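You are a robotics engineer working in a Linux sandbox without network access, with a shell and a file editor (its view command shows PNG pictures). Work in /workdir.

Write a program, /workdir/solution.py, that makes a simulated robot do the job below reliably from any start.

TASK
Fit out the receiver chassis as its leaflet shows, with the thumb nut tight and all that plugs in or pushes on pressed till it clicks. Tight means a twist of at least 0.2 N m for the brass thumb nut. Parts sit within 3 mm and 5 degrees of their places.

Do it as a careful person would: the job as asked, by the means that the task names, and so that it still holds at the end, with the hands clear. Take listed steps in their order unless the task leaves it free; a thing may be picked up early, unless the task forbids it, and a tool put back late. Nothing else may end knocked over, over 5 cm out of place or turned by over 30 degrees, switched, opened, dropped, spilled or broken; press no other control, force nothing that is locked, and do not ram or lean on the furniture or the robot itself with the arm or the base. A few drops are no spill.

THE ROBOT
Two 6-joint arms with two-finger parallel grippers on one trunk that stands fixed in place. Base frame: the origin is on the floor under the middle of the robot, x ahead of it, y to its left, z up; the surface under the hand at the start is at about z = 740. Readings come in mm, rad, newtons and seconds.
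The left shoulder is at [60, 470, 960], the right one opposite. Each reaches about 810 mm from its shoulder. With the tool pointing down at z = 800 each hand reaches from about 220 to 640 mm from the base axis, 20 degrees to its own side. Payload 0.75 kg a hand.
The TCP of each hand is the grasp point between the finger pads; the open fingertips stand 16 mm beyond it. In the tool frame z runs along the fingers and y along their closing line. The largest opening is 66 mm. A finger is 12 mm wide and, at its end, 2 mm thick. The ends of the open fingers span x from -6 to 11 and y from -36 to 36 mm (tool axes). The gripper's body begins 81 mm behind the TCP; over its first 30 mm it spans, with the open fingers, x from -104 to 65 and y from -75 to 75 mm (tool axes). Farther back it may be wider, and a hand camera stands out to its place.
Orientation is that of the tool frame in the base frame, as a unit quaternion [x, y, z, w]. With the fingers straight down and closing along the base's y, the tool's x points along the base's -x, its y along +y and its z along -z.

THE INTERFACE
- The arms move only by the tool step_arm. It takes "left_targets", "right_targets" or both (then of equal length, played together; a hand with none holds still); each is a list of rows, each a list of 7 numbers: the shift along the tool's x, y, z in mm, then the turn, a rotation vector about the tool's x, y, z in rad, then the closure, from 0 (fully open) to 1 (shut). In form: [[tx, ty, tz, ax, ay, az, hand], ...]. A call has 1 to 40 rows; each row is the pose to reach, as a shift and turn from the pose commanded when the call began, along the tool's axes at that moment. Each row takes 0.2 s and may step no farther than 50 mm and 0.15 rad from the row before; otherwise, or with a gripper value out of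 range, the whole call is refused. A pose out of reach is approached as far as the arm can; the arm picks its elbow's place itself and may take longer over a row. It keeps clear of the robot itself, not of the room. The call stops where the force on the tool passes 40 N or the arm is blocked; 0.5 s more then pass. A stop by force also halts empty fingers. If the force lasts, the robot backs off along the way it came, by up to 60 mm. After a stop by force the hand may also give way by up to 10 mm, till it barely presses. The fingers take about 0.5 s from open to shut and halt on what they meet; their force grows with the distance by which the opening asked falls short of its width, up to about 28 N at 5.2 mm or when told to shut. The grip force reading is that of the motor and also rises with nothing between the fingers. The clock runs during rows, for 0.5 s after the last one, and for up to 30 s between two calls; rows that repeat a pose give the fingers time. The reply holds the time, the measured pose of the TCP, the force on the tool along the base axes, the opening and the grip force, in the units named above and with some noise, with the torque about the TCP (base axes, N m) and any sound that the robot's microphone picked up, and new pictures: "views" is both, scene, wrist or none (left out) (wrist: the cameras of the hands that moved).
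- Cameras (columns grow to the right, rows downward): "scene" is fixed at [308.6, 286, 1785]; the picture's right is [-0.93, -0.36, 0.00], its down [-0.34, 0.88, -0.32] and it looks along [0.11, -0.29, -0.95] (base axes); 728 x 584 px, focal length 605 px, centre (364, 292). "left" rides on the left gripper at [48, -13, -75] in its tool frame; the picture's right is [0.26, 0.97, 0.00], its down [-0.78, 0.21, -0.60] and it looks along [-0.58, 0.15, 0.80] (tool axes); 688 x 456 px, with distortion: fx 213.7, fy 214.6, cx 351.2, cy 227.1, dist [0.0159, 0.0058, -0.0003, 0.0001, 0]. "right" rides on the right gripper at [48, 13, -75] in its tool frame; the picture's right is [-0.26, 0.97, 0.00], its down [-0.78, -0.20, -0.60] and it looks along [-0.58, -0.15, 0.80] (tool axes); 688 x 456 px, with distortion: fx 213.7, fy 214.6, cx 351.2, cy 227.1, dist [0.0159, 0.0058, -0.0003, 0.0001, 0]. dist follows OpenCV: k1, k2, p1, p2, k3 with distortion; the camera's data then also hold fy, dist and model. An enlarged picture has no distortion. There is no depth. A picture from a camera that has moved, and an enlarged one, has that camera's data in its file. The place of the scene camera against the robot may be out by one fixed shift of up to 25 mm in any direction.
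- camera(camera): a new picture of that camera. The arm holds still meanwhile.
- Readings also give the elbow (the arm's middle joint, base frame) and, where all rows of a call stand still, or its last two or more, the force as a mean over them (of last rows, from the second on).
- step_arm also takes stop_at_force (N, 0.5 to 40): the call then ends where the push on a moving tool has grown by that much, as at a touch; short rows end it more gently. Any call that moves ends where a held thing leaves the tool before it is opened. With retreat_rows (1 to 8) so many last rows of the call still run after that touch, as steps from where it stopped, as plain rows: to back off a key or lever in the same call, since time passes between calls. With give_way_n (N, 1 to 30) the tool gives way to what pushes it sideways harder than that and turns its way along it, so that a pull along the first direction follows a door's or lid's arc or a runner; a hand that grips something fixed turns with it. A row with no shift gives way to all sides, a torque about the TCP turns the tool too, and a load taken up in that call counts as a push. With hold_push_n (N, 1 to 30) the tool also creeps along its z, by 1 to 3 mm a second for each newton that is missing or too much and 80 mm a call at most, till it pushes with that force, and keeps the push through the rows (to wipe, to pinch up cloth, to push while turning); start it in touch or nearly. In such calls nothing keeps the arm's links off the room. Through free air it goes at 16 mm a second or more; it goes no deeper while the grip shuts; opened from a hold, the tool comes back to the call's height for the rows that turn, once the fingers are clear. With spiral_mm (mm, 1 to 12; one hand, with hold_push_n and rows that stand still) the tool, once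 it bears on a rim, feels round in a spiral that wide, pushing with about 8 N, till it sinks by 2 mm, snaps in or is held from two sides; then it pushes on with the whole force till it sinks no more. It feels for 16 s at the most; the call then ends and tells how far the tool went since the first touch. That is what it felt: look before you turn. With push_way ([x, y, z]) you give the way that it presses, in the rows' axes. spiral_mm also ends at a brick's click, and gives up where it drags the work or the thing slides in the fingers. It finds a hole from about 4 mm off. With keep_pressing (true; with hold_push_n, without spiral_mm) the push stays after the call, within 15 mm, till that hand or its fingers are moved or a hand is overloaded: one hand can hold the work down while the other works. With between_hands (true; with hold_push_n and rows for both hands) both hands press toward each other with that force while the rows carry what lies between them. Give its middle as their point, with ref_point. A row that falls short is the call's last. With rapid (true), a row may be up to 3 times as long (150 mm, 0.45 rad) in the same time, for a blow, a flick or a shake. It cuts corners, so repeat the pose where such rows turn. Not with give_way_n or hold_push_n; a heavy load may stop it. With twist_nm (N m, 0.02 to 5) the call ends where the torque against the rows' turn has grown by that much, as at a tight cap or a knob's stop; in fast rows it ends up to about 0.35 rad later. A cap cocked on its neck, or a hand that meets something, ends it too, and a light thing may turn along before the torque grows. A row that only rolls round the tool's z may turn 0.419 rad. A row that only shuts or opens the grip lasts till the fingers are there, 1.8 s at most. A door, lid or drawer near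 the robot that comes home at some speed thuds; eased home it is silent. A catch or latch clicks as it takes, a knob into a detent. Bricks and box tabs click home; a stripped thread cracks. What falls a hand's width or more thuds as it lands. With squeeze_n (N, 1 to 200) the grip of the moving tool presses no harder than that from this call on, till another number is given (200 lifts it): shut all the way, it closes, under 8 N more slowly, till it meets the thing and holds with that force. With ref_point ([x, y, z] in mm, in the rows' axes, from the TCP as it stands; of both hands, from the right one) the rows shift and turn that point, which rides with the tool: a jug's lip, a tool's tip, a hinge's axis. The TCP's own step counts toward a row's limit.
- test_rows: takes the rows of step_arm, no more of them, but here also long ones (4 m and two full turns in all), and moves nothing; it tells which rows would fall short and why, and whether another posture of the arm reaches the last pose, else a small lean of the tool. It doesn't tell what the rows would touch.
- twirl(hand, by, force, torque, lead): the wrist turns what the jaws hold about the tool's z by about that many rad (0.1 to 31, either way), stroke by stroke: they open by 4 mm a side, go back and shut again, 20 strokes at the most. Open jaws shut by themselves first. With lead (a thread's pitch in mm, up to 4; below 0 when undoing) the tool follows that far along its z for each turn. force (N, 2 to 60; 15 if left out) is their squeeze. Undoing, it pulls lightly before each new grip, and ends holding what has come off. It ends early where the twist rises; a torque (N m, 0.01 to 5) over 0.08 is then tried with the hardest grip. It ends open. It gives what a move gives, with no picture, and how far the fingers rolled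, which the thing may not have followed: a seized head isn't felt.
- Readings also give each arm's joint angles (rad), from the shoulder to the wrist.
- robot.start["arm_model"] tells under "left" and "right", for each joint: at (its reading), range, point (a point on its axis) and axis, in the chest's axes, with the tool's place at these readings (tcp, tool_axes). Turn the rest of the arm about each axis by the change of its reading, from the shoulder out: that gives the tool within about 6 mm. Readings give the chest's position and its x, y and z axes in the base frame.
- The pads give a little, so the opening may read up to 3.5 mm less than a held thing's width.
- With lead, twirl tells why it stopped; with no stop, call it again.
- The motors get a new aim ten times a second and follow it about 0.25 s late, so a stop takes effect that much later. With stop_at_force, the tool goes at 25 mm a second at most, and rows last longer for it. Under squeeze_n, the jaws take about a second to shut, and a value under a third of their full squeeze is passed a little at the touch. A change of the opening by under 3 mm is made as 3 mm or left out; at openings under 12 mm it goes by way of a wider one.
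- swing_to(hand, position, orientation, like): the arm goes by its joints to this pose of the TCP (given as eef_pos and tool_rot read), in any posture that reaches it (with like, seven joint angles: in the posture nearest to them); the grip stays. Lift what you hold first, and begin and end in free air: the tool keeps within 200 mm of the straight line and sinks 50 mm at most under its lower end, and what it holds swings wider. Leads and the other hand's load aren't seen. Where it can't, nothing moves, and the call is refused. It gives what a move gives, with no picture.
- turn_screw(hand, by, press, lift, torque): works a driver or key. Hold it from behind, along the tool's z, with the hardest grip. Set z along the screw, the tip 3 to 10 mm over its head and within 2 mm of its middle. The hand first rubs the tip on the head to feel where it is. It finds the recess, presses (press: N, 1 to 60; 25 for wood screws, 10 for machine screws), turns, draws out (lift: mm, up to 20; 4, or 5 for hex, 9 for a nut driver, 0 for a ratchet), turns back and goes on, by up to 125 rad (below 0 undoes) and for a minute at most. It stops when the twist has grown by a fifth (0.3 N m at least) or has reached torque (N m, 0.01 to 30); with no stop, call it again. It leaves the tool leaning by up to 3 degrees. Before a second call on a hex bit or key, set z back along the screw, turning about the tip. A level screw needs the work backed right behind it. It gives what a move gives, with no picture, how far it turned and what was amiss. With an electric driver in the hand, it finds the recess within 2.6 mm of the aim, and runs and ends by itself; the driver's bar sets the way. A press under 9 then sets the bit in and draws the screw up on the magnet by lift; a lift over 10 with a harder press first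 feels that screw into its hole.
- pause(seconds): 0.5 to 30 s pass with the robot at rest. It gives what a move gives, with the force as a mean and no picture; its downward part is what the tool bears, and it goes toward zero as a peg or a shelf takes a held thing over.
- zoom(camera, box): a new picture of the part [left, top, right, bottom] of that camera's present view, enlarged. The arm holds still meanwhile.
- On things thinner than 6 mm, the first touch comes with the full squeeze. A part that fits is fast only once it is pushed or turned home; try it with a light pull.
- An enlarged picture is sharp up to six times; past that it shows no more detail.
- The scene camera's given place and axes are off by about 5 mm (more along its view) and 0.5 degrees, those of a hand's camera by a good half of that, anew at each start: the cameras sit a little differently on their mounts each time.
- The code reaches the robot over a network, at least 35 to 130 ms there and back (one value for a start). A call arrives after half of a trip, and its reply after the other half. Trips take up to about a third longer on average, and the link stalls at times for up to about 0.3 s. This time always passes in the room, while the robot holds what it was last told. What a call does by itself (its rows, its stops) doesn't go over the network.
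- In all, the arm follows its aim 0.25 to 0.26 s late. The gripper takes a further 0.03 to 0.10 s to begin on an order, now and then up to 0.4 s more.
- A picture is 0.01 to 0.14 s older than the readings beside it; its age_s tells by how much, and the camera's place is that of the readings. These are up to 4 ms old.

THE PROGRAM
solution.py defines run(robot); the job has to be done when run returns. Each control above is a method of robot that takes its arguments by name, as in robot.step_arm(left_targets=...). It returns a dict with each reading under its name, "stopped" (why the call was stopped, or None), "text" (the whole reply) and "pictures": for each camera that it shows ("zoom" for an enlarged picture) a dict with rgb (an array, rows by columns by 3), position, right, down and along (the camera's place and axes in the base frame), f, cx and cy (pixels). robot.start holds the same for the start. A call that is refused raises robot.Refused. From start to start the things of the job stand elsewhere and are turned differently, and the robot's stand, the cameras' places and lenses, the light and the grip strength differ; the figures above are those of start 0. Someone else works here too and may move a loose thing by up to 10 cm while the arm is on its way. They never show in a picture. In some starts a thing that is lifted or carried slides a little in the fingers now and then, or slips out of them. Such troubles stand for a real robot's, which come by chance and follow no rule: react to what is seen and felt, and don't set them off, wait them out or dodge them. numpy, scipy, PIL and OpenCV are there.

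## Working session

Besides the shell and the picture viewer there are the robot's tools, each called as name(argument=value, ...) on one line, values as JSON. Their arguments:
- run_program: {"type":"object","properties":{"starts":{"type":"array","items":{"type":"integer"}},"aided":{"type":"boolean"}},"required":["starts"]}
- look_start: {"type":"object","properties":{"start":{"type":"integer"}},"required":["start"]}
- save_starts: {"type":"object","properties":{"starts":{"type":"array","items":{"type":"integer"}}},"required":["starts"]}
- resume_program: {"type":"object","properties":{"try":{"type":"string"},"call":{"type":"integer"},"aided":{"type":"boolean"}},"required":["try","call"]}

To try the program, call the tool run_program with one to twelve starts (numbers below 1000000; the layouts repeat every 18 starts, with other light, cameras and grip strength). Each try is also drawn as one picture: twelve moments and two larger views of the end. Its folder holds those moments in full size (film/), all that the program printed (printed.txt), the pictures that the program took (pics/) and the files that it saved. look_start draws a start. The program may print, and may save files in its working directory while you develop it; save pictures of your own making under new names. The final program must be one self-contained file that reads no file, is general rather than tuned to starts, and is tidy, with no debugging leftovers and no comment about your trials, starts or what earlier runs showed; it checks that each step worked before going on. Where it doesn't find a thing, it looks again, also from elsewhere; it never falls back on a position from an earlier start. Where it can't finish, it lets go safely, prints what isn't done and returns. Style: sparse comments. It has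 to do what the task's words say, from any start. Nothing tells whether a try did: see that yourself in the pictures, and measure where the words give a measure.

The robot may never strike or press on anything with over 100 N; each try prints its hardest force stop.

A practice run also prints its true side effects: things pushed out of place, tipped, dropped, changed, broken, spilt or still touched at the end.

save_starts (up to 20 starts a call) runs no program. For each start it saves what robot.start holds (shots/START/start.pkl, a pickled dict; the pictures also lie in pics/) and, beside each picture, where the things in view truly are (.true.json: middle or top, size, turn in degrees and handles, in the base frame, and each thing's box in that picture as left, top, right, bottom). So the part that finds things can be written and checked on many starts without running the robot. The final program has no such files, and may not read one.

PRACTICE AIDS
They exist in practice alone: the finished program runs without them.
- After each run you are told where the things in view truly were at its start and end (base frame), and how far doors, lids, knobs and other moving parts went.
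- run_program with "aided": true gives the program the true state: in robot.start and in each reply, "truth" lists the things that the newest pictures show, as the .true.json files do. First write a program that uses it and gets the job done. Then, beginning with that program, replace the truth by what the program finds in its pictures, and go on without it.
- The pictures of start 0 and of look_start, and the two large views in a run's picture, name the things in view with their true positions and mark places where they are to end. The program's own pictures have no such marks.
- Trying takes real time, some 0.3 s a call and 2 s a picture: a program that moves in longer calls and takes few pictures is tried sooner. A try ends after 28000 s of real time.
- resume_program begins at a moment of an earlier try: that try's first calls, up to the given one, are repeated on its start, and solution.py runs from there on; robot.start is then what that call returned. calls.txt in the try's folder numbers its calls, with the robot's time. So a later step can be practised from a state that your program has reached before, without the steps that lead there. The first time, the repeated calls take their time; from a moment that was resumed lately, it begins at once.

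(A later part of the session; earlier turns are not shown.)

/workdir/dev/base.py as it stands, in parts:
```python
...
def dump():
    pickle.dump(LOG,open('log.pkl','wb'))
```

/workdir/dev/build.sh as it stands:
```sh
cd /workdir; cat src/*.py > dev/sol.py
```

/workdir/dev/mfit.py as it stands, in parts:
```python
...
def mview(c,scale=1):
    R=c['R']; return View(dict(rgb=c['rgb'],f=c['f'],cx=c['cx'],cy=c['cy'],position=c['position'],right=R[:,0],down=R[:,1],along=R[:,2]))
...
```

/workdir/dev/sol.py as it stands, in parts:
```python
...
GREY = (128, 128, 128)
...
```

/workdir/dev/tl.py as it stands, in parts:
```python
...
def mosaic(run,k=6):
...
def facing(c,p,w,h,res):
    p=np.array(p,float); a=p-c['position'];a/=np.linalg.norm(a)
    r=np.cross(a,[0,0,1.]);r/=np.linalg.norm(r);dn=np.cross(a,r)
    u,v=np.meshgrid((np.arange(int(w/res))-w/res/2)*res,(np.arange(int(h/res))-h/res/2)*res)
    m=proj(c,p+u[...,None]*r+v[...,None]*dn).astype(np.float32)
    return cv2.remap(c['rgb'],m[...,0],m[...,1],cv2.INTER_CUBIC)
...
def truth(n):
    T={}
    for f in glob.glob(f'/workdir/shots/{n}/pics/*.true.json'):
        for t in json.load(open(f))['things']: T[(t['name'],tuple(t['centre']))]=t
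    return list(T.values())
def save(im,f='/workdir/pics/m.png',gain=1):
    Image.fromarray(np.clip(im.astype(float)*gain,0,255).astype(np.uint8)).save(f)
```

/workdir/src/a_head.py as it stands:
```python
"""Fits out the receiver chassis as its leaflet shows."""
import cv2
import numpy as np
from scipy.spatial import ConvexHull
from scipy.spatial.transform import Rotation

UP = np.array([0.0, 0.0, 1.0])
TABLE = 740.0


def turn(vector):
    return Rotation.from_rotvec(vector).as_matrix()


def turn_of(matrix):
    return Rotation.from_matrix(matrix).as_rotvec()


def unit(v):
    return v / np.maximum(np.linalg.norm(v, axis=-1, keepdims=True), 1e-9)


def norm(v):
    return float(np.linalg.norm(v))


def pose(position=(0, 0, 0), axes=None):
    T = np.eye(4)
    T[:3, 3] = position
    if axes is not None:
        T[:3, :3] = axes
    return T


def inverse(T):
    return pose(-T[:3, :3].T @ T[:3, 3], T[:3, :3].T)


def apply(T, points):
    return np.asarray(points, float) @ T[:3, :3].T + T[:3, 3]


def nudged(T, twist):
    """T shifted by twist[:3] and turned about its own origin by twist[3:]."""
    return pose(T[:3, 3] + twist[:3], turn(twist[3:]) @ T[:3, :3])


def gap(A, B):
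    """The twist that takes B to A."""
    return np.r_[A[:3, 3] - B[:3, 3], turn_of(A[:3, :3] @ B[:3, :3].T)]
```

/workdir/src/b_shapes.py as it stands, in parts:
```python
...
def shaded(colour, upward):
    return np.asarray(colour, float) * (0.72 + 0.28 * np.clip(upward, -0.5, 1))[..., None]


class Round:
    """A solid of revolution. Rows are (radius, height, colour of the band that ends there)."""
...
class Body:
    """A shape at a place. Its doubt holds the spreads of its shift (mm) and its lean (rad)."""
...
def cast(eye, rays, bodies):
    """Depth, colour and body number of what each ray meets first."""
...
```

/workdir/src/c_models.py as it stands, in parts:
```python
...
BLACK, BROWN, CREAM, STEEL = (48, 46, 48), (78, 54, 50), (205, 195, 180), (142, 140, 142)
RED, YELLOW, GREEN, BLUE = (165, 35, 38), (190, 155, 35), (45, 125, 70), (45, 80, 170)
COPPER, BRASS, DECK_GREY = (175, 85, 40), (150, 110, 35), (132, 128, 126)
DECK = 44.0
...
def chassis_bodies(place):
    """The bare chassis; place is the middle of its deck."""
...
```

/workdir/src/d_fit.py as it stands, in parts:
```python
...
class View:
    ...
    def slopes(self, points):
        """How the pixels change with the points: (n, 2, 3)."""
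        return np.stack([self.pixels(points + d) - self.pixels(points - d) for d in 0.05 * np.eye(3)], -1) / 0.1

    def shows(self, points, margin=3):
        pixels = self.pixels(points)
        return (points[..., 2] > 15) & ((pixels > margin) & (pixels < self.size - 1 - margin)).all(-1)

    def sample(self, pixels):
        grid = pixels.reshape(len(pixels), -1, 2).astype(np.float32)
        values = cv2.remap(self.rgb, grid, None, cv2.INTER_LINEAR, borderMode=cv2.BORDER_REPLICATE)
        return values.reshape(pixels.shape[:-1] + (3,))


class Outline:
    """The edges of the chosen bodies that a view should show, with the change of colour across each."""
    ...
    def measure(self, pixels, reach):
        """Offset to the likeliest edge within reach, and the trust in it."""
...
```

View /workdir/pics/m.png

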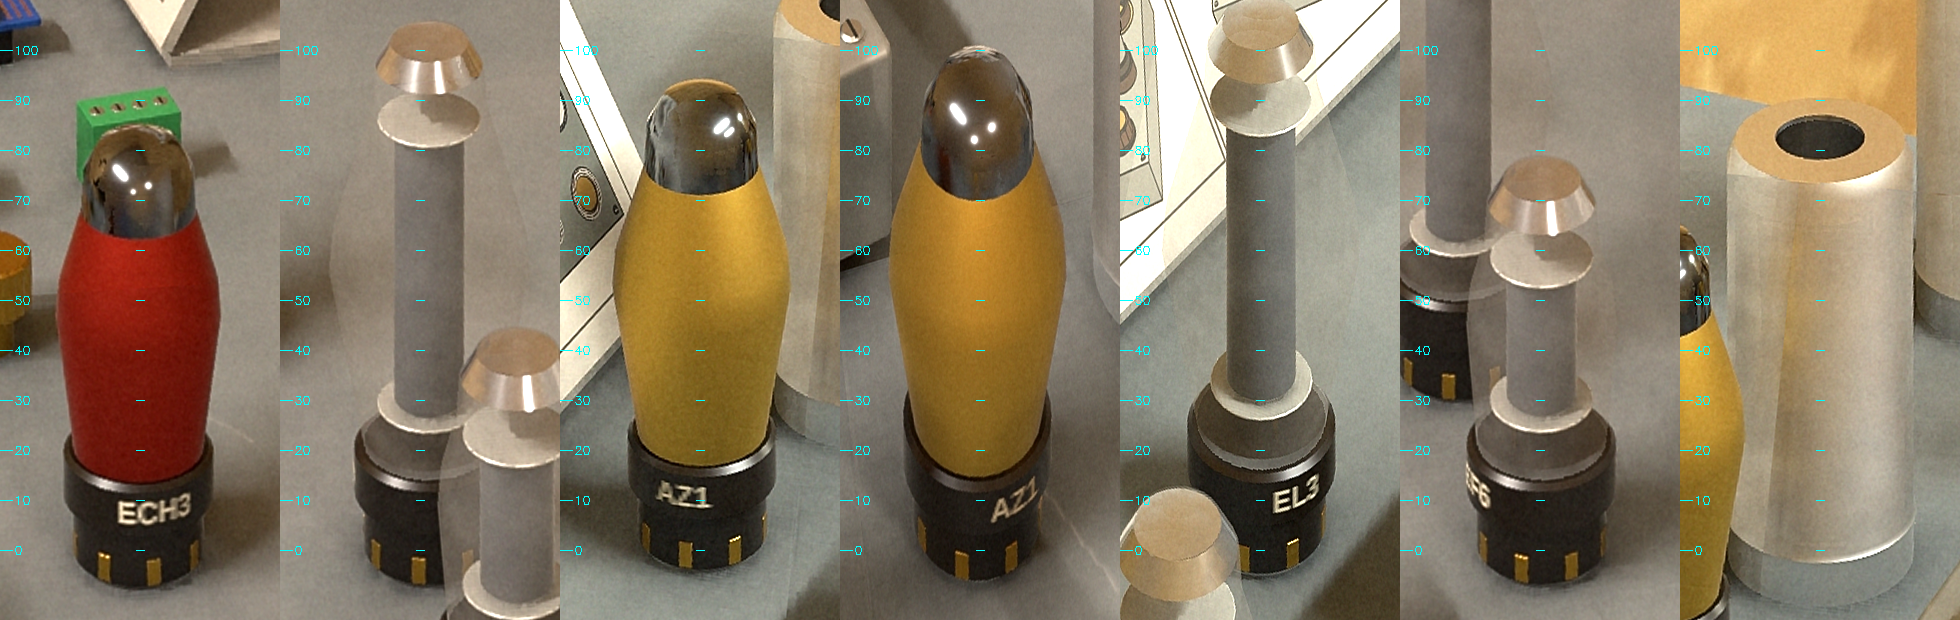

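```bash
cd /workdir; python3 - <<'E'
s=open('src/c_models.py').read()
s+='''def plug_foot(colour):
    return [(0, 0, colour), (12, 0, colour), (13, 1, colour), (13, 12, colour), (15, 12, colour), (15, 21, colour)]


def coil(colour):
    return Round(*plug_foot(colour), (13.5, 22.5, colour), (12.4, 22.5, colour), (12.4, 26, colour), (12.4, 41, COPPER),
                 (12, 41, colour), (12, 57, colour), (11, 58, colour), (4, 58, colour), (0, 58, (70, 64, 64)))


def can(colour, radius, height):
    return Round(*plug_foot(BLACK), (radius, 21, BLACK), (radius, height - 4, colour), (radius - 3, height, colour),
                 (5, height, colour), (0, height, STEEL))


def bulb(belly, middle, neck, height, colour=GREY):
    return [(13.2, 23, BLACK), (belly - 1.6, middle - 13, colour), (belly, middle, colour), (belly - 1, middle + 8, colour),
            (11.5, neck, colour), (11, height - 9, MIRROR), (9.4, height - 4.5, MIRROR), (6, height - 1.3, MIRROR), (0, height, MIRROR)]


def clear_tube(height):
    return Round(*plug_foot(BLACK), (13.2, 23, BLACK), (7, 23, (75, 72, 72)), (7, 28.5, ANODE), (10, 28.5, MICA), (10, 29, MICA),
                 (7, 29, MICA), (7, height - 18, ANODE), (10, height - 18, MICA), (10, height - 17.5, MICA), (0, height - 17.5, MICA),
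                 (0, height - 7, STEEL), (10.7, height - 7, STEEL), (7.7, height - 2.3, STEEL), (0, height - 2.3, STEEL))


def knob(colour, radius):
    return Round((0, 0, colour), (radius, 0, colour), (radius, 2.5, colour), (radius - 2, 3, colour), (radius - 2.2, 15.5, colour),
                 (radius - 3.5, 17.5, colour), (radius - 4.5, 17.5, colour), (0, 18, BRASS))


MIRROR, ANODE, MICA, WIRE = (85, 78, 72), (125, 122, 125), (170, 166, 162), (130, 55, 25)
SHAPES = {
    "transformer": Round((11, 0, WIRE), (25, 0, WIRE), (28, 3, WIRE), (28, 7, WIRE), (28, 21, (190, 175, 85)), (28, 24, WIRE),
                         (25.5, 27.5, WIRE), (13, 28, WIRE), (10.7, 26, WIRE), (10.7, 0, (45, 20, 12))),
    "plate": Round((3.5, 0, STEEL), (22, 0, STEEL), (22, 2, (90, 88, 88)), (9, 2, STEEL), (9, 12, STEEL), (4.5, 12, STEEL),
                   (3.5, 11, STEEL), (3.5, 0, (70, 68, 68))),
    "nut": Round((3.3, 0, BRASS), (8, 0, BRASS), (8, 5, BRASS), (12.3, 5, BRASS), (12.3, 14, BRASS), (11.3, 15, BRASS),
                 (3.3, 15, BRASS), (3.3, 0, (60, 38, 15))),
    "black knob": knob(BLACK, 12), "brown knob": knob((85, 48, 40), 18),
    "voltage plug": Round(*plug_foot(CREAM), (13.5, 22.5, CREAM), (12.7, 22.5, CREAM), (12.7, 35, CREAM), (11.7, 36, CREAM), (0, 36, CREAM)),
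    "red coil": coil(RED), "yellow coil": coil(YELLOW), "green coil": coil(GREEN),
    "copper can": can(COPPER, 17, 70), "capacitor": can(BLUE, 16, 76),
    "short tube": clear_tube(76), "tall tube": clear_tube(104),
    "screen": Round((18, 0, STEEL), (19.5, 0, STEEL), (18.5, 7, STEEL), (18.5, 80, (165, 158, 158)), (17, 83, STEEL), (9, 83, STEEL),
                    (9, 40, (60, 58, 58)), (0, 40, (60, 58, 58))),
    "red tube": Round(*plug_foot(BLACK), *bulb(16.3, 48, 69, 84, RED)),
    "yellow tube": Round(*plug_foot(BLACK), *bulb(17.6, 54, 78, 92, (175, 140, 50))),
}
STEPS = [
    [("transformer", "post")], [("plate", "post")], [("nut", "post")],
    [("black knob", "volume"), ("black knob", "tone"), ("brown knob", "tuning")],
    [("voltage plug", "volts"), ("green coil", "short"), ("yellow coil", "medium"), ("red coil", "long")],
    [("capacitor", "32uF"), ("copper can", "IF2"), ("copper can", "IF1")],
    [("short tube", "EF1"), ("short tube", "EF2")],
    [("screen", "EF1"), ("screen", "EF2")],
    [("tall tube", "EL3"), ("yellow tube", "AZ1"), ("red tube", "ECH3")],
]


'''
open('src/c_models.py','w').write(s)
s=open('src/d_fit.py').read()
s+='''def lean_axes(body):
    """The twists that a body's five freedoms stand for: three shifts and two leans."""
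    B = np.zeros((6, 5))
    B[:3, :3], B[3:, 3:] = body.place[:3, :3], body.place[:3, :2]
    return B


class Fit:
    """Moves the camera and the bodies in doubt till their edges lie on those of the views."""

    def __init__(self, views, camera, spread, bodies, chosen, reaches, start=None, carried=None):
        self.camera, self.bodies = camera, bodies
        loose = [n for n in chosen if bodies[n].doubt is not None]
        slot = {n: slice(6 + 5 * i, 11 + 5 * i) for i, n in enumerate(loose)}
        first = {n: bodies[n].place for n in loose}
        bases = {n: lean_axes(bodies[n]) for n in loose}
        prior = block_diag(np.linalg.inv(spread), *[np.diag(np.asarray(bodies[n].doubt, float) ** -2) for n in loose])
        state = np.zeros(len(prior))
        if start is not None:
            state[:6] = gap(start, camera)

        def place():
            self.camera = nudged(camera, state[:6])
            for n in loose:
                moved = nudged(first[n], bases[n] @ state[slot[n]])
                bodies[n].place = self.camera @ inverse(camera) @ moved if n == carried else moved

        place()
        for reach in reaches:
            outlines = [Outline(view, self.camera, bodies, chosen) for view in views]
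            for _ in range(2):
                rows = [self.rows(o, reach, slot, bases, len(state), carried) for o in outlines]
                J, miss, trust, owner = (np.concatenate(r) for r in zip(*rows))
                share = 1 / (1 + np.bincount(owner, trust, len(bodies)) / 25)[owner]
                step = np.zeros(len(state))
                for _ in range(5):
                    weight = trust * share / (1 + ((miss - J @ step) / max(reach / 3, 0.7)) ** 2) ** 2 / max(reach / 4, 0.6) ** 2
                    self.information = J.T @ (J * weight[:, None]) + prior
                    step = np.linalg.solve(self.information, J.T @ (weight * miss) - prior @ state)
                state += step
                place()
        agree = np.minimum(trust / 0.5, 1) * np.exp(-0.5 * ((miss - J @ step) / 0.9) ** 2)
        self.count = np.bincount(owner, minlength=len(bodies))
        self.support = np.bincount(owner, agree, len(bodies)) / np.maximum(self.count, 1)
        self.overall = agree.mean() if len(agree) else 0.0
        covariance = np.linalg.inv(self.information)
        self.spread = covariance[:6, :6]
        self.body_spread = {n: np.sqrt(np.diag(covariance)[slot[n]]) for n in loose}

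    def rows(self, outline, reach, slot, bases, size, carried):
        J = np.zeros((len(outline.owner), size))
        if not len(J):
            return J, np.zeros(0), np.zeros(0), outline.owner
        world = outline.world(self.bodies)
        points = apply(inverse(self.camera), world)
        miss, trust = outline.measure(outline.view.pixels(points), reach)
        pull = np.einsum("ni,nij->nj", outline.normal, outline.view.slopes(points)) @ self.camera[:3, :3].T
        J[:, :6] = -np.c_[pull, np.cross(world - self.camera[:3, 3], pull)] * (outline.owner != carried)[:, None]
        for n in slot:
            own = outline.owner == n
            J[own, slot[n]] = np.c_[pull[own], np.cross(world[own] - self.bodies[n].foot, pull[own])] @ bases[n]
        return J, miss, trust, outline.owner


def spreads(shift, turn_by):
    return np.diag(np.r_[np.broadcast_to(shift, 3), np.broadcast_to(turn_by, 3)] ** 2.0)


FIXED = spreads(1e-3, 1e-6)


def standing(doubt):
    return np.array([doubt, doubt, 1e-2, 1e-4, 1e-4])


'''
open('src/d_fit.py','w').write(s)
E
sed -i 's/^from scipy.spatial import ConvexHull/from scipy.linalg import block_diag\nfrom scipy.spatial import ConvexHull/' src/a_head.py
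cat > src/e_find.py <<'E'
# ---------------------------------------------------------------- searching a picture

def tints(rgb):
    """Brightness and hue, scaled so that a distance of one is a plain difference."""
    log = np.log(np.asarray(rgb, np.float32) + 14)
    chroma = np.stack([log[..., 0] - log[..., 1], (log[..., 0] + log[..., 1]) / 2 - log[..., 2]], -1)
    chroma /= 0.13 + 0.22 * np.linalg.norm(chroma, axis=-1, keepdims=True)
    return np.concatenate([log.mean(-1, keepdims=True) / 0.42, chroma], -1).astype(np.float32)


def alike(a, b):
    d = a - b
    return np.exp(-0.5 * np.einsum("...c,...c->...", d, d))


class Search:
    """Scores places for a set of bodies by the colours that they would show there."""

    def __init__(self, view, camera, table_points):
        self.view, self.camera = view, camera
        points = apply(inverse(camera), table_points)
        table = np.median(view.sample(view.pixels(points[view.shows(points)])[None]), axis=(0, 1))
        self.tints = tints(cv2.GaussianBlur(view.rgb, (0, 0), 1.0) * (128 / table))
        self.table = tints(GREY)

    def pattern(self, bodies, pitch, most):
        """Points on and round the bodies, the tint of each, and which of them lie on the bodies."""
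        eye, main = self.camera[:3, 3], bodies[0]
        middle = apply(main.place, main.shape.middle)
        way = unit(middle - eye)
        right = unit(np.cross(way, [1.0, 0.1, 0.2]))
        steps = np.arange(-main.shape.reach - 8, main.shape.reach + 8, pitch)
        plane = (middle + steps[:, None, None] * right + steps[None, :, None] * np.cross(way, right)).reshape(-1, 3)
        rays = unit(plane - eye)
        depth, colour, owner = cast(eye, rays, bodies)
        inside = (owner >= 0).reshape(len(steps), -1).astype(np.uint8)
        away = cv2.distanceTransform(1 - inside, cv2.DIST_L2, 3).ravel() * pitch
        _, band = np.unique(np.round(colour / 12), axis=0, return_inverse=True)
        groups = [np.flatnonzero((band.ravel() == b) & (owner >= 0)) for b in np.unique(band)]
        groups = [g[np.linspace(0, len(g) - 1, min(most, (len(g) + 1) // 2)).astype(int)] for g in groups if len(g)]
        ring = np.flatnonzero((away > 3) & (away < 6.5))
        picks = np.concatenate(groups + [ring[np.linspace(0, len(ring) - 1, 18).astype(int)]])
        points = np.where(owner[:, None] >= 0, eye + rays * depth[:, None], plane)
        return points[picks], tints(colour[picks]), owner[picks] >= 0

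    def scores(self, pattern, shifts):
        points, wanted, inside = pattern
        local = apply(inverse(self.camera), points)[None] + (shifts @ self.camera[:3, :3])[:, None]
        pixels = self.view.pixels(local.astype(np.float32)).astype(np.float32)
        seen = cv2.remap(self.tints, pixels, None, cv2.INTER_LINEAR, borderValue=tuple(map(float, self.table)))
        own, table = alike(seen, wanted), alike(seen, self.table)
        distinct = 1 - alike(wanted[inside], self.table)
        gain = ((own - table)[:, inside] @ distinct) / (distinct @ distinct)
        return gain * (0.5 + 0.5 * own[:, inside].mean(1)) * (0.6 + 0.4 * table[:, ~inside].mean(1))

    def chassis(self):
        best = (-np.inf, None)
        middle = np.array([550.0, 0, TABLE + DECK])
        place = pose(middle)
        for span, pitch, angles in (((150, 260), 6, np.arange(-30, 31, 3)), ((7, 7), 1.5, np.arange(-2.5, 2.6, 0.5))):
            shifts = grid((-span[0], span[0]), (-span[1], span[1]), pitch)
            points, wanted, inside = self.pattern(chassis_bodies(place), 3, 10)
            best = (-np.inf, None)
            for angle in np.radians(angles):
                turned = nudged(place, np.r_[0, 0, 0, angle * UP])
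                score = self.scores((apply(turned @ inverse(place), points), wanted, inside), shifts)
                if score.max() > best[0]:
                    best = (score.max(), nudged(turned, np.r_[shifts[score.argmax()], 0, 0, 0]))
            place = best[1]
        return place

    def candidates(self, kind, places, count):
        """The best places on the table for a standing part, with their scores."""
        score = np.zeros(len(places))
        cells = np.floor(places[:, :2] / 110) @ [1, 1000]
        for cell in np.unique(cells):
            own = np.flatnonzero(cells == cell)
            middle = places[own].mean(0)
            score[own] = self.scores(self.pattern([Body(kind, SHAPES[kind], pose(middle))], 2.0, 7), places[own] - middle)
        found = []
        for _ in range(count):
            best = score.argmax()
            if score[best] <= 0.02:
                break
            pattern = self.pattern([Body(kind, SHAPES[kind], pose(places[best]))], 1.5, 20)
            shifts = grid((-4, 4), (-4, 4), 1)
            fine = self.scores(pattern, shifts)
            found.append((fine.max(), places[best] + shifts[fine.argmax()]))
            score[np.linalg.norm(places - places[best], axis=1) < 14] = 0
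        return found


def grid(x, y, pitch, z=0.0):
    X, Y = np.meshgrid(np.arange(x[0], x[1] + 0.01, pitch), np.arange(y[0], y[1] + 0.01, pitch))
    return np.c_[X.ravel(), Y.ravel(), np.full(X.size, z)]


def table_places(chassis, pitch):
    """Where a loose part may stand: round the chassis, not under it."""
    local = grid((-290, 290), (-420, 440), pitch, -DECK)
    return apply(chassis, local[(np.abs(local[:, 0]) > 105) | (np.abs(local[:, 1]) > 168)])


def find_parts(search, wanted, known, places):
    """The wanted kinds of part among the places, as bodies; known are the bodies already accounted for."""
    offers = []
    for kind in sorted(set(wanted)):
        for colour, foot in search.candidates(kind, places, 4 + 2 * wanted.count(kind)):
            body = Body(kind, SHAPES[kind], pose(foot), standing(3))
            fit = Fit([search.view], search.camera, FIXED, known + [body], [len(known)], (5, 2.5))
            offers.append((fit.support[-1] * min(1, fit.count[-1] / 40) + 0.6 * colour, fit.support[-1], colour, body))
    found, wanted = [], list(wanted)
    for worth, edges, colour, body in sorted(offers, key=lambda offer: -offer[0]):
        taken = [b for b in known + found if b.kind in SHAPES]
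        if body.kind in wanted and all(norm(b.foot - body.foot) > 22 for b in taken):
            body.worth = (worth, edges, colour)
            found.append(body)
            wanted.remove(body.kind)
    return found, offers


E
sh dev/build.sh
cat > dev/t_scene.py <<'E'
import sys; sys.path.insert(0,'/workdir/dev')
from mfit import *
import time
NAMES={'ring transformer':'transformer','clamping plate':'plate','brass thumb nut':'nut','small black knob':'black knob','brown tuning knob':'brown knob','cream voltage plug':'voltage plug','red coil':'red coil','yellow coil':'yellow coil','green coil':'green coil','copper coil can':'copper can','big blue capacitor':'capacitor','short clear tube':'short tube','silver screening can':'screen'}
def survey(n,k=3):
    c=mosaic(glob.glob(f'/workdir/runs/00[567]_start{n}')[0])
    if k!=6: c=dict(c,rgb=cv2.resize(c['rgb'],None,fx=k/6,fy=k/6,interpolation=cv2.INTER_AREA),f=c['f']*k/6,cx=c['cx']*k/6,cy=c['cy']*k/6)
    return mview(c)
def rigid(A,B):
    a,b=A.mean(0),B.mean(0); u,_,v=np.linalg.svd((B-b).T@(A-a)); return (A-a)@(u@v).T+b
if __name__=='__main__':
  for n in map(int,sys.argv[1:]):
    v=survey(n); t=time.time()
    S=Search(v,v.given,grid((300,700),(-300,400),10,TABLE))
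    ch=S.chassis(); B=chassis_bodies(ch)
    fit=Fit([v],v.given,spreads(25,.009),B,range(len(B)),(10,5,2.5))
    S.camera=fit.camera; t1=time.time()
    found,offers=find_parts(S,[k for st in STEPS for k,_ in st],B,table_places(ch,3.5))
    T=truth(n); A=[];Bt=[]
    for t_ in T:
        c=[b for b in found if b.kind==NAMES[t_['name']]]
        b=min(c,key=lambda b:norm(b.foot[:2]-t_['centre'][:2])) if c else None
        if b is None or norm(b.foot[:2]-t_['centre'][:2])>40: print('  MISS',t_['name'],t_['centre'],b and b.foot.round())
        else: A.append(b.foot[:2]);Bt.append(t_['centre'][:2])
    e=np.linalg.norm(rigid(np.array(A),np.array(Bt))-Bt,axis=1)
    low=sorted(found,key=lambda b:b.worth[0])[:2]
    fl=[o for o in offers if all(norm(o[3].foot-b.foot)>8 or b.kind!=o[3].kind for b in found)]; fl=sorted(fl,key=lambda o:-o[0])[:2]
    print(n,ch[:2,3].round(),np.degrees(turn_of(ch[:3,:3])[2]).round(1),'ov %.2f'%fit.overall,len(found),'err %.1f %.1f'%(e.mean(),e.max()),'t %.1f %.1f'%(t1-t,time.time()-t1),[(b.kind,*np.round(b.worth[1:],2).tolist()) for b in low],'false',[(o[3].kind,*np.round(o[1:3],2).tolist()) for o in fl])
    pickle.dump((fit.camera,ch,[(b.kind,b.foot) for b in found]),open(f'/workdir/dev/scene{n}.pkl','wb'))
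E
export OMP_NUM_THREADS=1 OPENBLAS_NUM_THREADS=1; (python3 dev/t_scene.py 0 1 2 3 4 5 6 7 8 > /tmp/o1 2>&1 & python3 dev/t_scene.py 9 10 11 12 13 14 15 16 17 > /tmp/o2 2>&1; wait); cat /tmp/o1 /tmp/o2
```

```text
  MISS clamping plate [361.0, 328.0, 746.0] [430. 130. 740.]
  MISS brass thumb nut [405.0, 131.0, 747.0] [ 599. -307.  740.]
  MISS silver screening can [704.0, -206.0, 781.0] [ 737. -307.  740.]
0 [554.  16.] 0.0 ov 0.70 20 err 0.5 1.0 t 2.8 5.5 [('plate', 0.07, 0.17), ('screen', 0.13, 0.5)] false [('nut', 0.51, 0.55), ('short tube', 0.49, 0.3)]
  MISS clamping plate [386.0, 346.0, 746.0] [ 738. -108.  740.]
  MISS brass thumb nut [467.0, 226.0, 747.0] [ 586. -266.  740.]
1 [542.  26.] -0.5 ov 0.70 20 err 5.1 31.3 t 2.8 5.6 [('transformer', 0.29, 0.19), ('screen', 0.19, 0.45)] false [('nut', 0.57, 0.48), ('short tube', 0.52, 0.36)]
  MISS clamping plate [390.0, 339.0, 746.0] [ 635. -232.  740.]
  MISS short clear tube [641.0, -227.0, 778.0] [646. 272. 740.]
  MISS silver screening can [695.0, -204.0, 781.0] [672. 177. 740.]
2 [546.  32.] 0.0 ov 0.68 20 err 0.9 1.6 t 2.7 5.5 [('plate', 0.09, 0.12), ('short tube', 0.16, 0.25)] false [('short tube', 0.5, 0.44), ('tall tube', 0.44, 0.39)]
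  MISS clamping plate [372.0, 306.0, 746.0] None
  MISS short clear tube [676.0, 160.0, 778.0] [718. 221. 740.]
3 [555.  20.] -0.5 ov 0.72 19 err 2.5 16.9 t 2.6 5.3 [('tall tube', 0.02, 0.14), ('screen', 0.14, 0.25)] false [('voltage plug', 0.29, 0.56), ('voltage plug', 0.29, 0.54)]
  MISS clamping plate [434.0, 356.0, 746.0] [607. 193. 740.]
  MISS silver screening can [710.0, -192.0, 781.0] [ 614. -193.  740.]
4 [538.  22.] -0.5 ov 0.71 20 err 0.4 0.8 t 2.8 5.3 [('screen', 0.11, 0.4), ('plate', 0.1, 0.43)] false [('nut', 0.63, 0.41), ('short tube', 0.51, 0.31)]
  MISS clamping plate [338.0, 225.0, 746.0] [ 664. -109.  740.]
  MISS short clear tube [654.0, -277.0, 778.0] [697. 174. 740.]
  MISS silver screening can [690.0, -119.0, 781.0] [ 452. -189.  740.]
5 [550.  24.] -0.5 ov 0.75 20 err 0.6 1.2 t 2.5 5.4 [('plate', 0.13, 0.25), ('short tube', 0.24, 0.14)] false [('short tube', 0.52, 0.34), ('nut', 0.35, 0.51)]
  MISS clamping plate [367.0, 261.0, 746.0] [ 749. -176.  740.]
  MISS silver screening can [710.0, -192.0, 781.0] [ 636. -151.  740.]
6 [552.  24.] 0.5 ov 0.70 20 err 0.5 1.2 t 2.8 5.8 [('screen', 0.12, 0.35), ('plate', 0.12, 0.47)] false [('nut', 0.59, 0.43), ('tall tube', 0.47, 0.35)]
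  MISS clamping plate [345.0, 250.0, 746.0] [648. 173. 740.]
  MISS silver screening can [696.0, -200.0, 781.0] [ 714. -100.  740.]
7 [542.  27.] 0.5 ov 0.69 20 err 0.6 1.1 t 2.8 5.8 [('plate', 0.04, 0.2), ('tall tube', 0.07, 0.26)] false [('nut', 0.6, 0.46), ('tall tube', 0.45, 0.37)]
  MISS clamping plate [381.0, 197.0, 746.0] [ 663. -175.  740.]
  MISS brass thumb nut [516.0, 118.0, 747.0] [684. 352. 740.]
  MISS silver screening can [694.0, -269.0, 781.0] [460. 269. 740.]
8 [543. -48.] -1.0 ov 0.62 20 err 0.9 1.4 t 2.9 6.2 [('tall tube', 0.07, 0.3), ('plate', 0.16, 0.42)] false [('tall tube', 0.42, 0.32), ('voltage plug', 0.32, 0.48)]
  MISS clamping plate [348.0, 310.0, 746.0] [657. 108. 740.]
  MISS brass thumb nut [438.0, 230.0, 747.0] [ 608. -298.  740.]
  MISS silver screening can [689.0, -201.0, 781.0] [ 628. -220.  740.]
9 [543.  27.] 0.0 ov 0.69 20 err 0.5 1.0 t 2.9 5.6 [('tall tube', 0.1, 0.25), ('plate', 0.1, 0.28)] false [('tall tube', 0.49, 0.37), ('nut', 0.45, 0.42)]
  MISS clamping plate [361.0, 324.0, 746.0] None
  MISS short clear tube [680.0, 218.0, 778.0] [ 673. -115.  740.]
  MISS silver screening can [690.0, -110.0, 781.0] [656. 117. 740.]
10 [548.  16.] -0.5 ov 0.71 19 err 0.6 1.0 t 2.8 5.4 [('screen', 0.19, 0.28), ('short tube', 0.14, 0.38)] false [('short tube', 0.53, 0.25), ('voltage plug', 0.27, 0.62)]
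  MISS clamping plate [459.0, 229.0, 746.0] [ 748. -127.  740.]
  MISS short clear tube [685.0, 193.0, 778.0] [ 681. -122.  740.]
  MISS silver screening can [696.0, -104.0, 781.0] [ 611. -230.  740.]
11 [550.   3.] 0.0 ov 0.69 20 err 0.9 3.0 t 2.7 5.5 [('short tube', 0.06, 0.31), ('screen', 0.17, 0.38)] false [('nut', 0.64, 0.39), ('tall tube', 0.48, 0.43)]
  MISS clamping plate [400.0, 338.0, 746.0] None
  MISS short clear tube [630.0, -305.0, 778.0] [654. 263. 740.]
  MISS silver screening can [704.0, -178.0, 781.0] [612. 212. 740.]
12 [554.  30.] -0.5 ov 0.68 19 err 1.0 1.6 t 2.8 5.8 [('short tube', 0.16, 0.12), ('screen', 0.22, 0.29)] false [('short tube', 0.47, 0.34), ('tall tube', 0.41, 0.31)]
  MISS clamping plate [385.0, 331.0, 746.0] [674. 233. 740.]
  MISS short clear tube [660.0, 248.0, 778.0] [662. 164. 740.]
  MISS silver screening can [697.0, -188.0, 781.0] [691. -15. 740.]
13 [556.  12.] 0.5 ov 0.61 20 err 2.8 13.1 t 2.5 5.7 [('short tube', 0.09, 0.21), ('short tube', 0.17, 0.22)] false [('short tube', 0.42, 0.21), ('voltage plug', 0.22, 0.45)]
  MISS clamping plate [386.0, 295.0, 746.0] None
  MISS brass thumb nut [510.0, 221.0, 747.0] [ 623. -321.  740.]
14 [560.  18.] 0.0 ov 0.71 19 err 5.9 38.3 t 2.5 5.7 [('tall tube', 0.15, 0.18), ('screen', 0.21, 0.34)] false [('nut', 0.52, 0.47), ('tall tube', 0.47, 0.41)]
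  MISS silver screening can [682.0, -153.0, 781.0] [660. 225. 740.]
15 [538.  26.] -0.5 ov 0.72 20 err 0.7 1.1 t 2.9 5.9 [('screen', 0.19, 0.34), ('screen', 0.11, 0.47)] false [('short tube', 0.51, 0.31), ('tall tube', 0.48, 0.33)]
  MISS clamping plate [414.0, 337.0, 746.0] [654. 163. 740.]
  MISS brass thumb nut [420.0, 213.0, 747.0] [ 594. -328.  740.]
16 [542.  15.] -0.5 ov 0.70 20 err 6.1 39.6 t 2.7 5.8 [('plate', 0.0, 0.27), ('screen', 0.26, 0.29)] false [('nut', 0.55, 0.52), ('voltage plug', 0.31, 0.67)]
  MISS clamping plate [405.0, 333.0, 746.0] [695. 117. 740.]
  MISS short clear tube [663.0, 253.0, 778.0] [ 686. -170.  740.]
  MISS silver screening can [708.0, -158.0, 781.0] [ 611. -148.  740.]
17 [550.  38.] -1.0 ov 0.73 20 err 0.7 1.1 t 2.6 5.8 [('short tube', 0.17, 0.22), ('screen', 0.14, 0.48)] false [('tall tube', 0.5, 0.38), ('voltage plug', 0.22, 0.55)]
```

```bash
cd /workdir; cat >> dev/t_scene.py <<'E'
def aligned(n):
    cam,ch,F=pickle.load(open(f'/workdir/dev/scene{n}.pkl','rb')); T=truth(n); A=[];Bt=[]
    for t in T:
        k=NAMES[t['name']]
        if k in('plate','screen','short tube','nut'): continue
        A.append(min([f for kk,f in F if kk==k],key=lambda f:norm(f[:2]-t['centre'][:2]))[:2]);Bt.append(t['centre'][:2])
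    A=np.array(A);Bt=np.array(Bt);a,b=A.mean(0),Bt.mean(0); u,_,v=np.linalg.svd((A-a).T@(Bt-b)); R=u@v
    return cam,ch,[(NAMES[t['name']],np.r_[R@(np.array(t['centre'][:2])-b)+a,740]) for t in T]+[(k,f) for k,f in F if k in('red tube','yellow tube')]
E
cat > /tmp/a.py <<'E'
import sys; sys.path.insert(0,'/workdir/dev')
from t_scene import *
cols=[]
for n in range(18):
    v=survey(n); cam,ch,P=aligned(n); col=[]
    c=dict(rgb=v.rgb,f=v.f[0],cx=v.centre[0]+.5,cy=v.centre[1]+.5,position=cam[:3,3],R=cam[:3,:3])
    for k,h in (('plate',52),('nut',36),('screen',90),('short tube',80)):
        f=[f for kk,f in P if kk==k][0]
        col.append(facing(c,f+[0,0,SHAPES[k].height/2],54,h,.5))
    cols.append(np.vstack(col))
save(np.hstack(cols),gain=1.4)
E
python3 /tmp/a.py
```

```text
(no output)
```

View /workdir/pics/m.png

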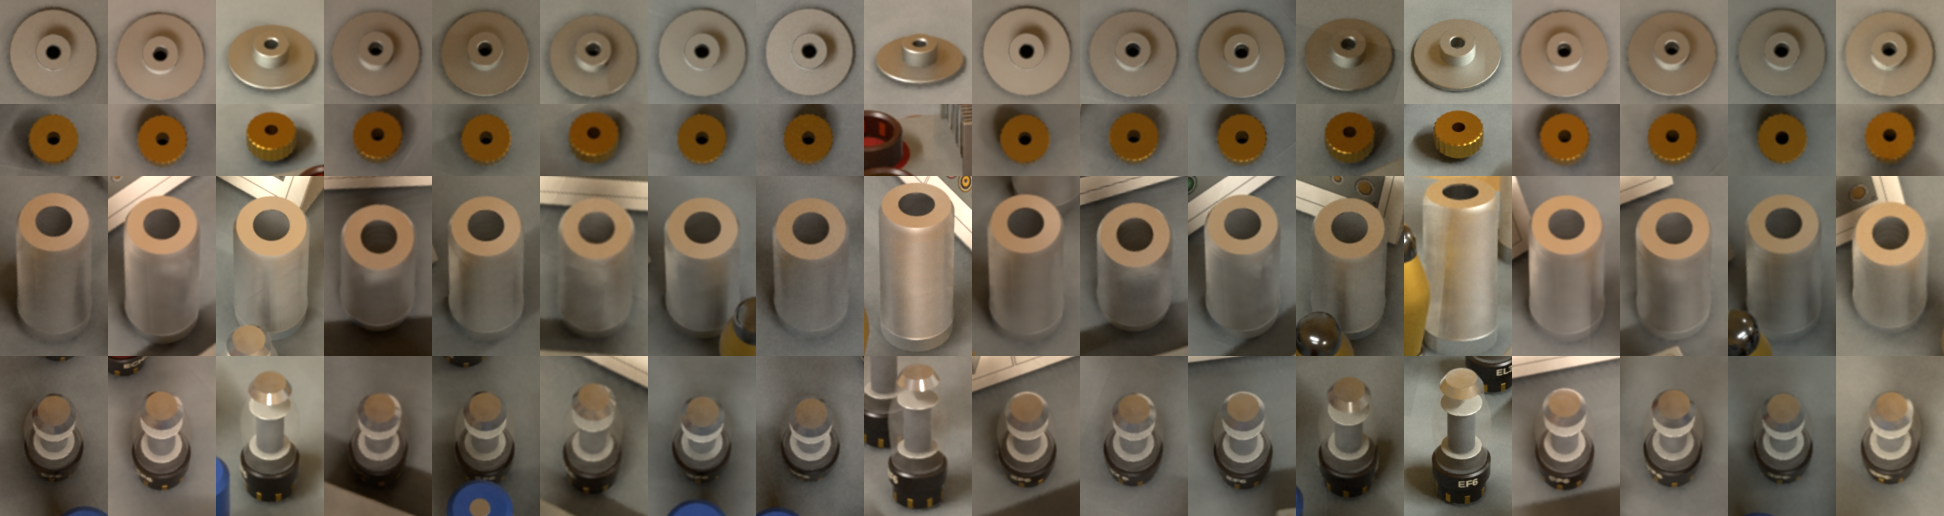

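```bash
cd /workdir; cat > dev/bundle.py <<'E'
import sys; sys.path.insert(0,'/workdir/dev')
from t_scene import *
import scipy.sparse as sp
idx={}
def P(key): return idx.setdefault(key,len(idx))
rows=[];cols=[];vals=[];rhs=[];wts=[];nrow=0;prior={};colour={}
def grp(b):
    if b.kind in SOCKETS: return 'socket' if SOCKETS[b.kind][2] else 'socketEF'
    if b.kind in SHAFTS: return 'shaft'
    return b.kind
shapes={}
for n in range(18):
    v=survey(n,6); cam,ch,PP=aligned(n)
    B=chassis_bodies(ch); nc=len(B); B+=[Body(k,SHAPES[k],pose(f),standing(1.5)) for k,f in PP]
    fit=Fit([v],cam,spreads(5,.002),B,range(len(B)),(7,4,3)); cam=fit.camera
    o=Outline(v,cam,B,range(len(B)),6); X=o.world(B); Pc=apply(inverse(cam),X); miss,w=o.measure(v.pixels(Pc),3)
    g=np.einsum('ni,nij->nj',o.normal,v.slopes(Pc))@cam[:3,:3].T
    w=w*np.where(o.step.any(1),1,.5)/(1+(miss/2)**2)/20
    def add(sel,key,val,sig):
        rows.append(nrow+np.flatnonzero(sel)); cols.append(np.full(sel.sum(),P(key))); vals.append(val[sel]); prior[key]=sig
    al=np.ones(len(X),bool); Jc=-np.c_[g,np.cross(X-cam[:3,3],g)]
    for j in range(6): add(al,(n,'cam',j),Jc[:,j],30 if j<3 else .02)
    add(o.owner<nc,'deck',g[:,2],5)
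    for i,b in enumerate(B):
        sel=o.owner==i
        if i>=nc:
            for j in (0,1): add(sel,(n,i,j),g[:,j],10)
        elif isinstance(b.shape,Round):
            for j in (0,1): add(sel,('xy',b.kind,j),g@ch[:3,j],1)
        if isinstance(b.shape,Round):
            shapes[grp(b)]=b.shape
            rad=unit(o.local*[1,1,0])@b.place[:3,:3].T; gr=(g*rad).sum(1)
            for k in range(len(b.shape.r)):
                s=np.clip(1-np.abs(o.profile-k),0,1); m=sel&(s>0)
                if m.any():
                    add(m,(grp(b),k,'r'),gr*s,1); add(m,(grp(b),k,'z'),g[:,2]*s,1 if b.shape.z[k]>0 else .01)
    rhs.append(miss);wts.append(w);nrow+=len(X)
    # truth: part xy = truth under an unknown rigid map
    for i,(k,f) in enumerate(PP[:16]):
        for j in (0,1):
            for key,val in (((n,nc+i,j),1.),((n,'t',j),-1.),((n,'yaw'),(f[1] if j==0 else 550-f[0]))):
                rows.append(np.array([nrow]));cols.append(np.array([P(key)]));vals.append(np.array([val]));prior.setdefault(key,10)
            rhs.append([f[j]-B[nc+i].foot[j]]);wts.append([1/.3**2*(fit.support[nc+i]>.3)]);nrow+=1
    # colours
    S=Search(v,cam,grid((300,700),(-300,400),10,TABLE))
    tp=apply(inverse(cam),grid((300,700),(-300,400),10,TABLE)); tab=np.median(v.sample(v.pixels(tp[v.shows(tp)])[None]),axis=(0,1))
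    for i,b in enumerate(B):
        if not isinstance(b.shape,Round): continue
        sh=b.shape; a=np.arange(24)*np.pi/12
        for k in range(len(sh.r)-1):
            dr,dz=sh.r[k+1]-sh.r[k],sh.z[k+1]-sh.z[k]
            if np.hypot(dr,dz)<1.8: continue
            r,z=sh.r[k]+dr/2,sh.z[k]+dz/2; Q=apply(b.place,np.c_[r*np.cos(a),r*np.sin(a),np.full(24,z)])
            d,_,own=cast(cam[:3,3],unit(Q-cam[:3,3]),B); ok=np.abs(d-np.linalg.norm(Q-cam[:3,3],axis=1))<.2
            if ok.sum()>2:
                c=np.median(v.sample(v.pixels(apply(inverse(cam),Q[ok]))[None])[0],0)*128/tab
                colour.setdefault((b.kind if b.kind in SOCKETS else grp(b),k),[]).append(c/shaded([1,1,1],np.array(-dr/np.hypot(dr,dz))))
A=sp.csr_matrix((np.concatenate(vals),(np.concatenate(rows),np.concatenate(cols))),shape=(nrow,len(idx)))
y=np.concatenate(rhs);W=np.concatenate(wts)
N=(A.T@sp.diags(W)@A).toarray()+np.diag([prior[k]**-2. for k in idx]); x=np.linalg.solve(N,A.T@(W*y)); sd=np.sqrt(np.diag(np.linalg.inv(N)))
E=lambda k:x[idx[k]] if k in idx else 0
print('deck',DECK+E('deck'),sd[idx['deck']])
for k,s in [*SOCKETS.items(),*SHAFTS.items(),('post',POST)]: print(k,'%.2f %.2f'%(s[0]+E(('xy',k,0)),s[1]+E(('xy',k,1))),end='; ')
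print()
for g_,sh in shapes.items():
    def f(k,c,v0):
        key=(g_,k,c)
        return '%.1f'%(v0+x[idx[key]]) if key in idx and sd[idx[key]]<.35 else '[%g]'%v0
    def col(k):
        c=colour.get((g_,k-1),colour.get(('IF1',k-1) if g_=='socket' else None))
        return '' if c is None or len(c)<3 else ' #%d,%d,%d'%tuple(np.median(c,0))
    print(g_,' | '.join(f(k,'r',sh.r[k])+' '+f(k,'z',sh.z[k])+col(k) for k in range(len(sh.r))))
print({k:np.median(colour[(k,1)],0).round().tolist() for k in SOCKETS if SOCKETS[k][2]})
E
export OMP_NUM_THREADS=1; time python3 dev/bundle.py
```

```text
deck 44.276620708467256 0.32946044153830134
long -64.09 131.57; medium -64.08 83.41; short -64.07 35.37; ECH3 0.02 75.50; IF1 0.04 23.36; EF1 0.03 -28.72; IF2 0.06 -80.86; EF2 0.04 -132.93; volts 64.04 45.46; EL3 64.10 -12.64; 32uF 64.11 -70.75; AZ1 64.15 -128.88; volume -65.49 -22.89; tone -65.47 -75.01; tuning -65.46 -129.27; post 60.23 111.45; 
post 27.0 0.0 | 27.0 0.6 | 9.3 1.3 #39,36,34 | 9.0 [20] #235,227,217 | 6.5 [24] #192,177,163 | 3.1 [24] #192,185,177 | 3.0 [52] #219,197,175 | [2] [53] | [0] [53] #126,101,69
socket 20.4 0.0 | 20.4 0.0 | 16.9 0.0 #141,81,46 | 17.0 12.6 #101,63,43 | [15] [12] #66,39,24 | 13.5 11.5 #69,40,23 | [13.5] [1] #72,31,9 | 11.0 2.0 #33,16,7 | [0] [1] #119,68,38
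socketEF 17.0 -0.0 | 17.0 12.6 | [15] [12] | 13.6 11.4 | [13.5] [1] | [11.5] [1] | [0] [1]
shaft 5.8 0.0 | 5.9 3.4 #154,119,45 | 3.1 [3] #122,86,24 | 2.8 13.6 #148,121,103 | [2] [14] | [0] [14] #118,98,79
transformer [11] [0] | [25] -0.0 | 28.1 [3] | 27.9 6.7 #154,153,131 | 27.9 20.8 #229,206,137 | 28.0 [24] #160,127,88 | [25.5] [27.5] #109,52,29 | [13] [28] #96,34,4 | 10.7 26.6 #116,41,7 | 11.0 0.0 #61,31,12
plate [3.5] 0.0 | 21.8 -0.0 | 21.8 2.2 #132,133,132 | 8.8 [2] #126,116,105 | 9.0 [12] #187,187,183 | [4.5] [12] #127,116,103 | 3.5 [11] | [3.5] 0.0 #67,63,54
nut [3.3] 0.0 | [8] 0.0 | [8] [5] | 12.2 [5] | 12.2 14.3 #121,105,82 | [11.3] [15] | 3.3 [15] #112,72,12 | [3.3] 0.0 #60,41,11
black knob [0] [0] | 11.8 -0.0 | 12.0 [2.5] #61,59,54 | [10] [3] #25,21,16 | 9.8 [15.5] #46,44,42 | [8.5] [17.5] #50,44,37 | 6.9 17.7 | [0] [18] #135,92,25
brown knob [0] [0] | 17.8 0.0 | 17.9 2.3 #77,59,53 | 15.9 [3] #53,29,18 | 15.8 [15.5] #66,47,39 | [14.5] [17.5] #96,59,47 | 12.8 17.8 | [0] [18] #142,100,30
voltage plug [0] [0] | [12] 0.0 | 12.9 [1] | [13] [12] #195,184,156 | 14.9 [12] | 15.0 21.0 #238,229,205 | [13.5] [22.5] #227,213,188 | 12.9 [22.5] | 12.6 35.4 #276,259,227 | [11.7] [36] | [0] [36] #226,210,180
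red coil [0] [0] | [12] [0] | 12.9 [1] | [13] [12] #111,50,36 | 14.7 [12] | 15.0 20.7 #142,72,64 | [13.5] [22.5] #159,43,31 | 12.2 [22.5] | 12.6 [26] #155,43,30 | 12.5 [41] #149,71,26 | 12.3 [41] | 11.9 56.7 #183,73,65 | [11] [58] | 3.9 57.9 #192,51,36 | [0] [58] #56,53,52
yellow coil [0] [0] | [12] -0.0 | 12.9 [1] | [13] [12] #176,137,37 | 14.7 [12] | 15.0 20.8 #216,166,55 | [13.5] [22.5] #231,180,36 | 12.2 [22.5] | 12.4 [26] #231,171,22 | 12.3 [41] #163,80,23 | 12.1 [41] | 11.9 56.7 #248,191,51 | [11] [58] | 3.9 58.0 #248,191,25 | [0] [58] #56,53,51
green coil [0] [0] | [12] -0.0 | 12.9 [1] | [13] [12] #54,89,51 | 14.8 [12] | 15.0 20.8 #68,112,75 | [13.5] [22.5] #55,116,64 | 12.2 [22.5] | 12.4 [26] #52,110,55 | 12.4 [41] #153,76,26 | 12.2 [41] | 11.9 56.8 #75,137,87 | [11] [58] | 3.9 57.9 #57,136,73 | [0] [58] #58,55,53
copper can [0] [0] | [12] [0] | 13.0 [1] | [13] [12] #49,47,46 | [15] [12] | [15] [21] #60,42,36 | 16.9 21.1 | 16.9 66.7 #128,86,64 | [14] [70] #135,66,28 | 5.0 70.0 #126,55,13 | [0] [70] #127,112,95
capacitor [0] [0] | [12] 0.0 | 13.0 [1] | [13] [12] #50,49,42 | 15.0 [12] | [15] [21] #72,74,88 | 15.8 [21] | 15.9 72.8 #85,108,177 | [13] [76] #52,74,143 | 5.0 76.0 #47,72,144 | [0] [76] #126,111,91
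short tube [0] [0] | [12] -0.0 | 12.9 [1] | [13] [12] #49,47,37 | 14.7 [12] | 14.9 20.8 #78,75,73 | 13.3 22.5 #54,47,42 | [7] [23] #71,68,67 | [7] [28.5] | 10.3 29.3 | 10.3 29.4 | 6.8 28.9 #153,153,153 | 7.2 [58] #134,136,142 | 10.3 57.9 | 10.3 58.0 | [0] [58.5] #146,146,145 | [0] [69] | 10.7 68.8 | 7.8 73.6 #121,115,112 | [0] [73.7] #130,112,93
screen [18] [0] | 19.9 -0.0 | 18.7 [7] #110,113,117 | 18.5 [80] #145,146,145 | 17.0 82.2 #146,141,137 | 8.9 82.7 #172,146,120 | [9] [40] #82,77,72 | [0] [40]
red tube [0] [0] | [12] 0.0 | 12.8 [1] | [13] [12] #57,49,44 | 14.7 [12] | 14.9 [21] #84,83,83 | 12.8 [23] #39,30,25 | 14.6 [35] #123,54,48 | 16.4 [48] #130,52,44 | 15.7 [56] #122,38,27 | 11.4 [69] #119,34,23 | 11.1 [75] #71,74,75 | 9.6 [79.5] #67,65,63 | [6] [82.7] #78,67,45 | [0] [84] #66,53,31
yellow tube [0] [0] | [12] 0.0 | 12.5 [1] | [13] [12] #40,36,24 | 14.5 [12] | 14.9 [21] #64,62,57 | 12.8 [23] #42,35,29 | 15.9 [41] #124,103,52 | 17.7 [54] #136,110,50 | 16.8 [62] #142,112,45 | 11.4 [78] #141,114,46 | 11.1 [83] #67,69,69 | 9.6 [87.5] #66,65,59 | [6] [90.7] #86,80,72 | [0] [92] #72,58,37
{'long': [127.0, 38.0, 30.0], 'medium': [162.0, 124.0, 26.0], 'short': [41.0, 89.0, 51.0], 'ECH3': [100.0, 33.0, 28.0], 'IF1': [141.0, 81.0, 47.0], 'IF2': [142.0, 81.0, 46.0], 'volts': [178.0, 166.0, 147.0], 'EL3': [40.0, 37.0, 38.0], '32uF': [39.0, 58.0, 114.0], 'AZ1': [149.0, 120.0, 55.0]}
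real	0m50.515s
user	0m43.927s
sys	0m9.559s
```

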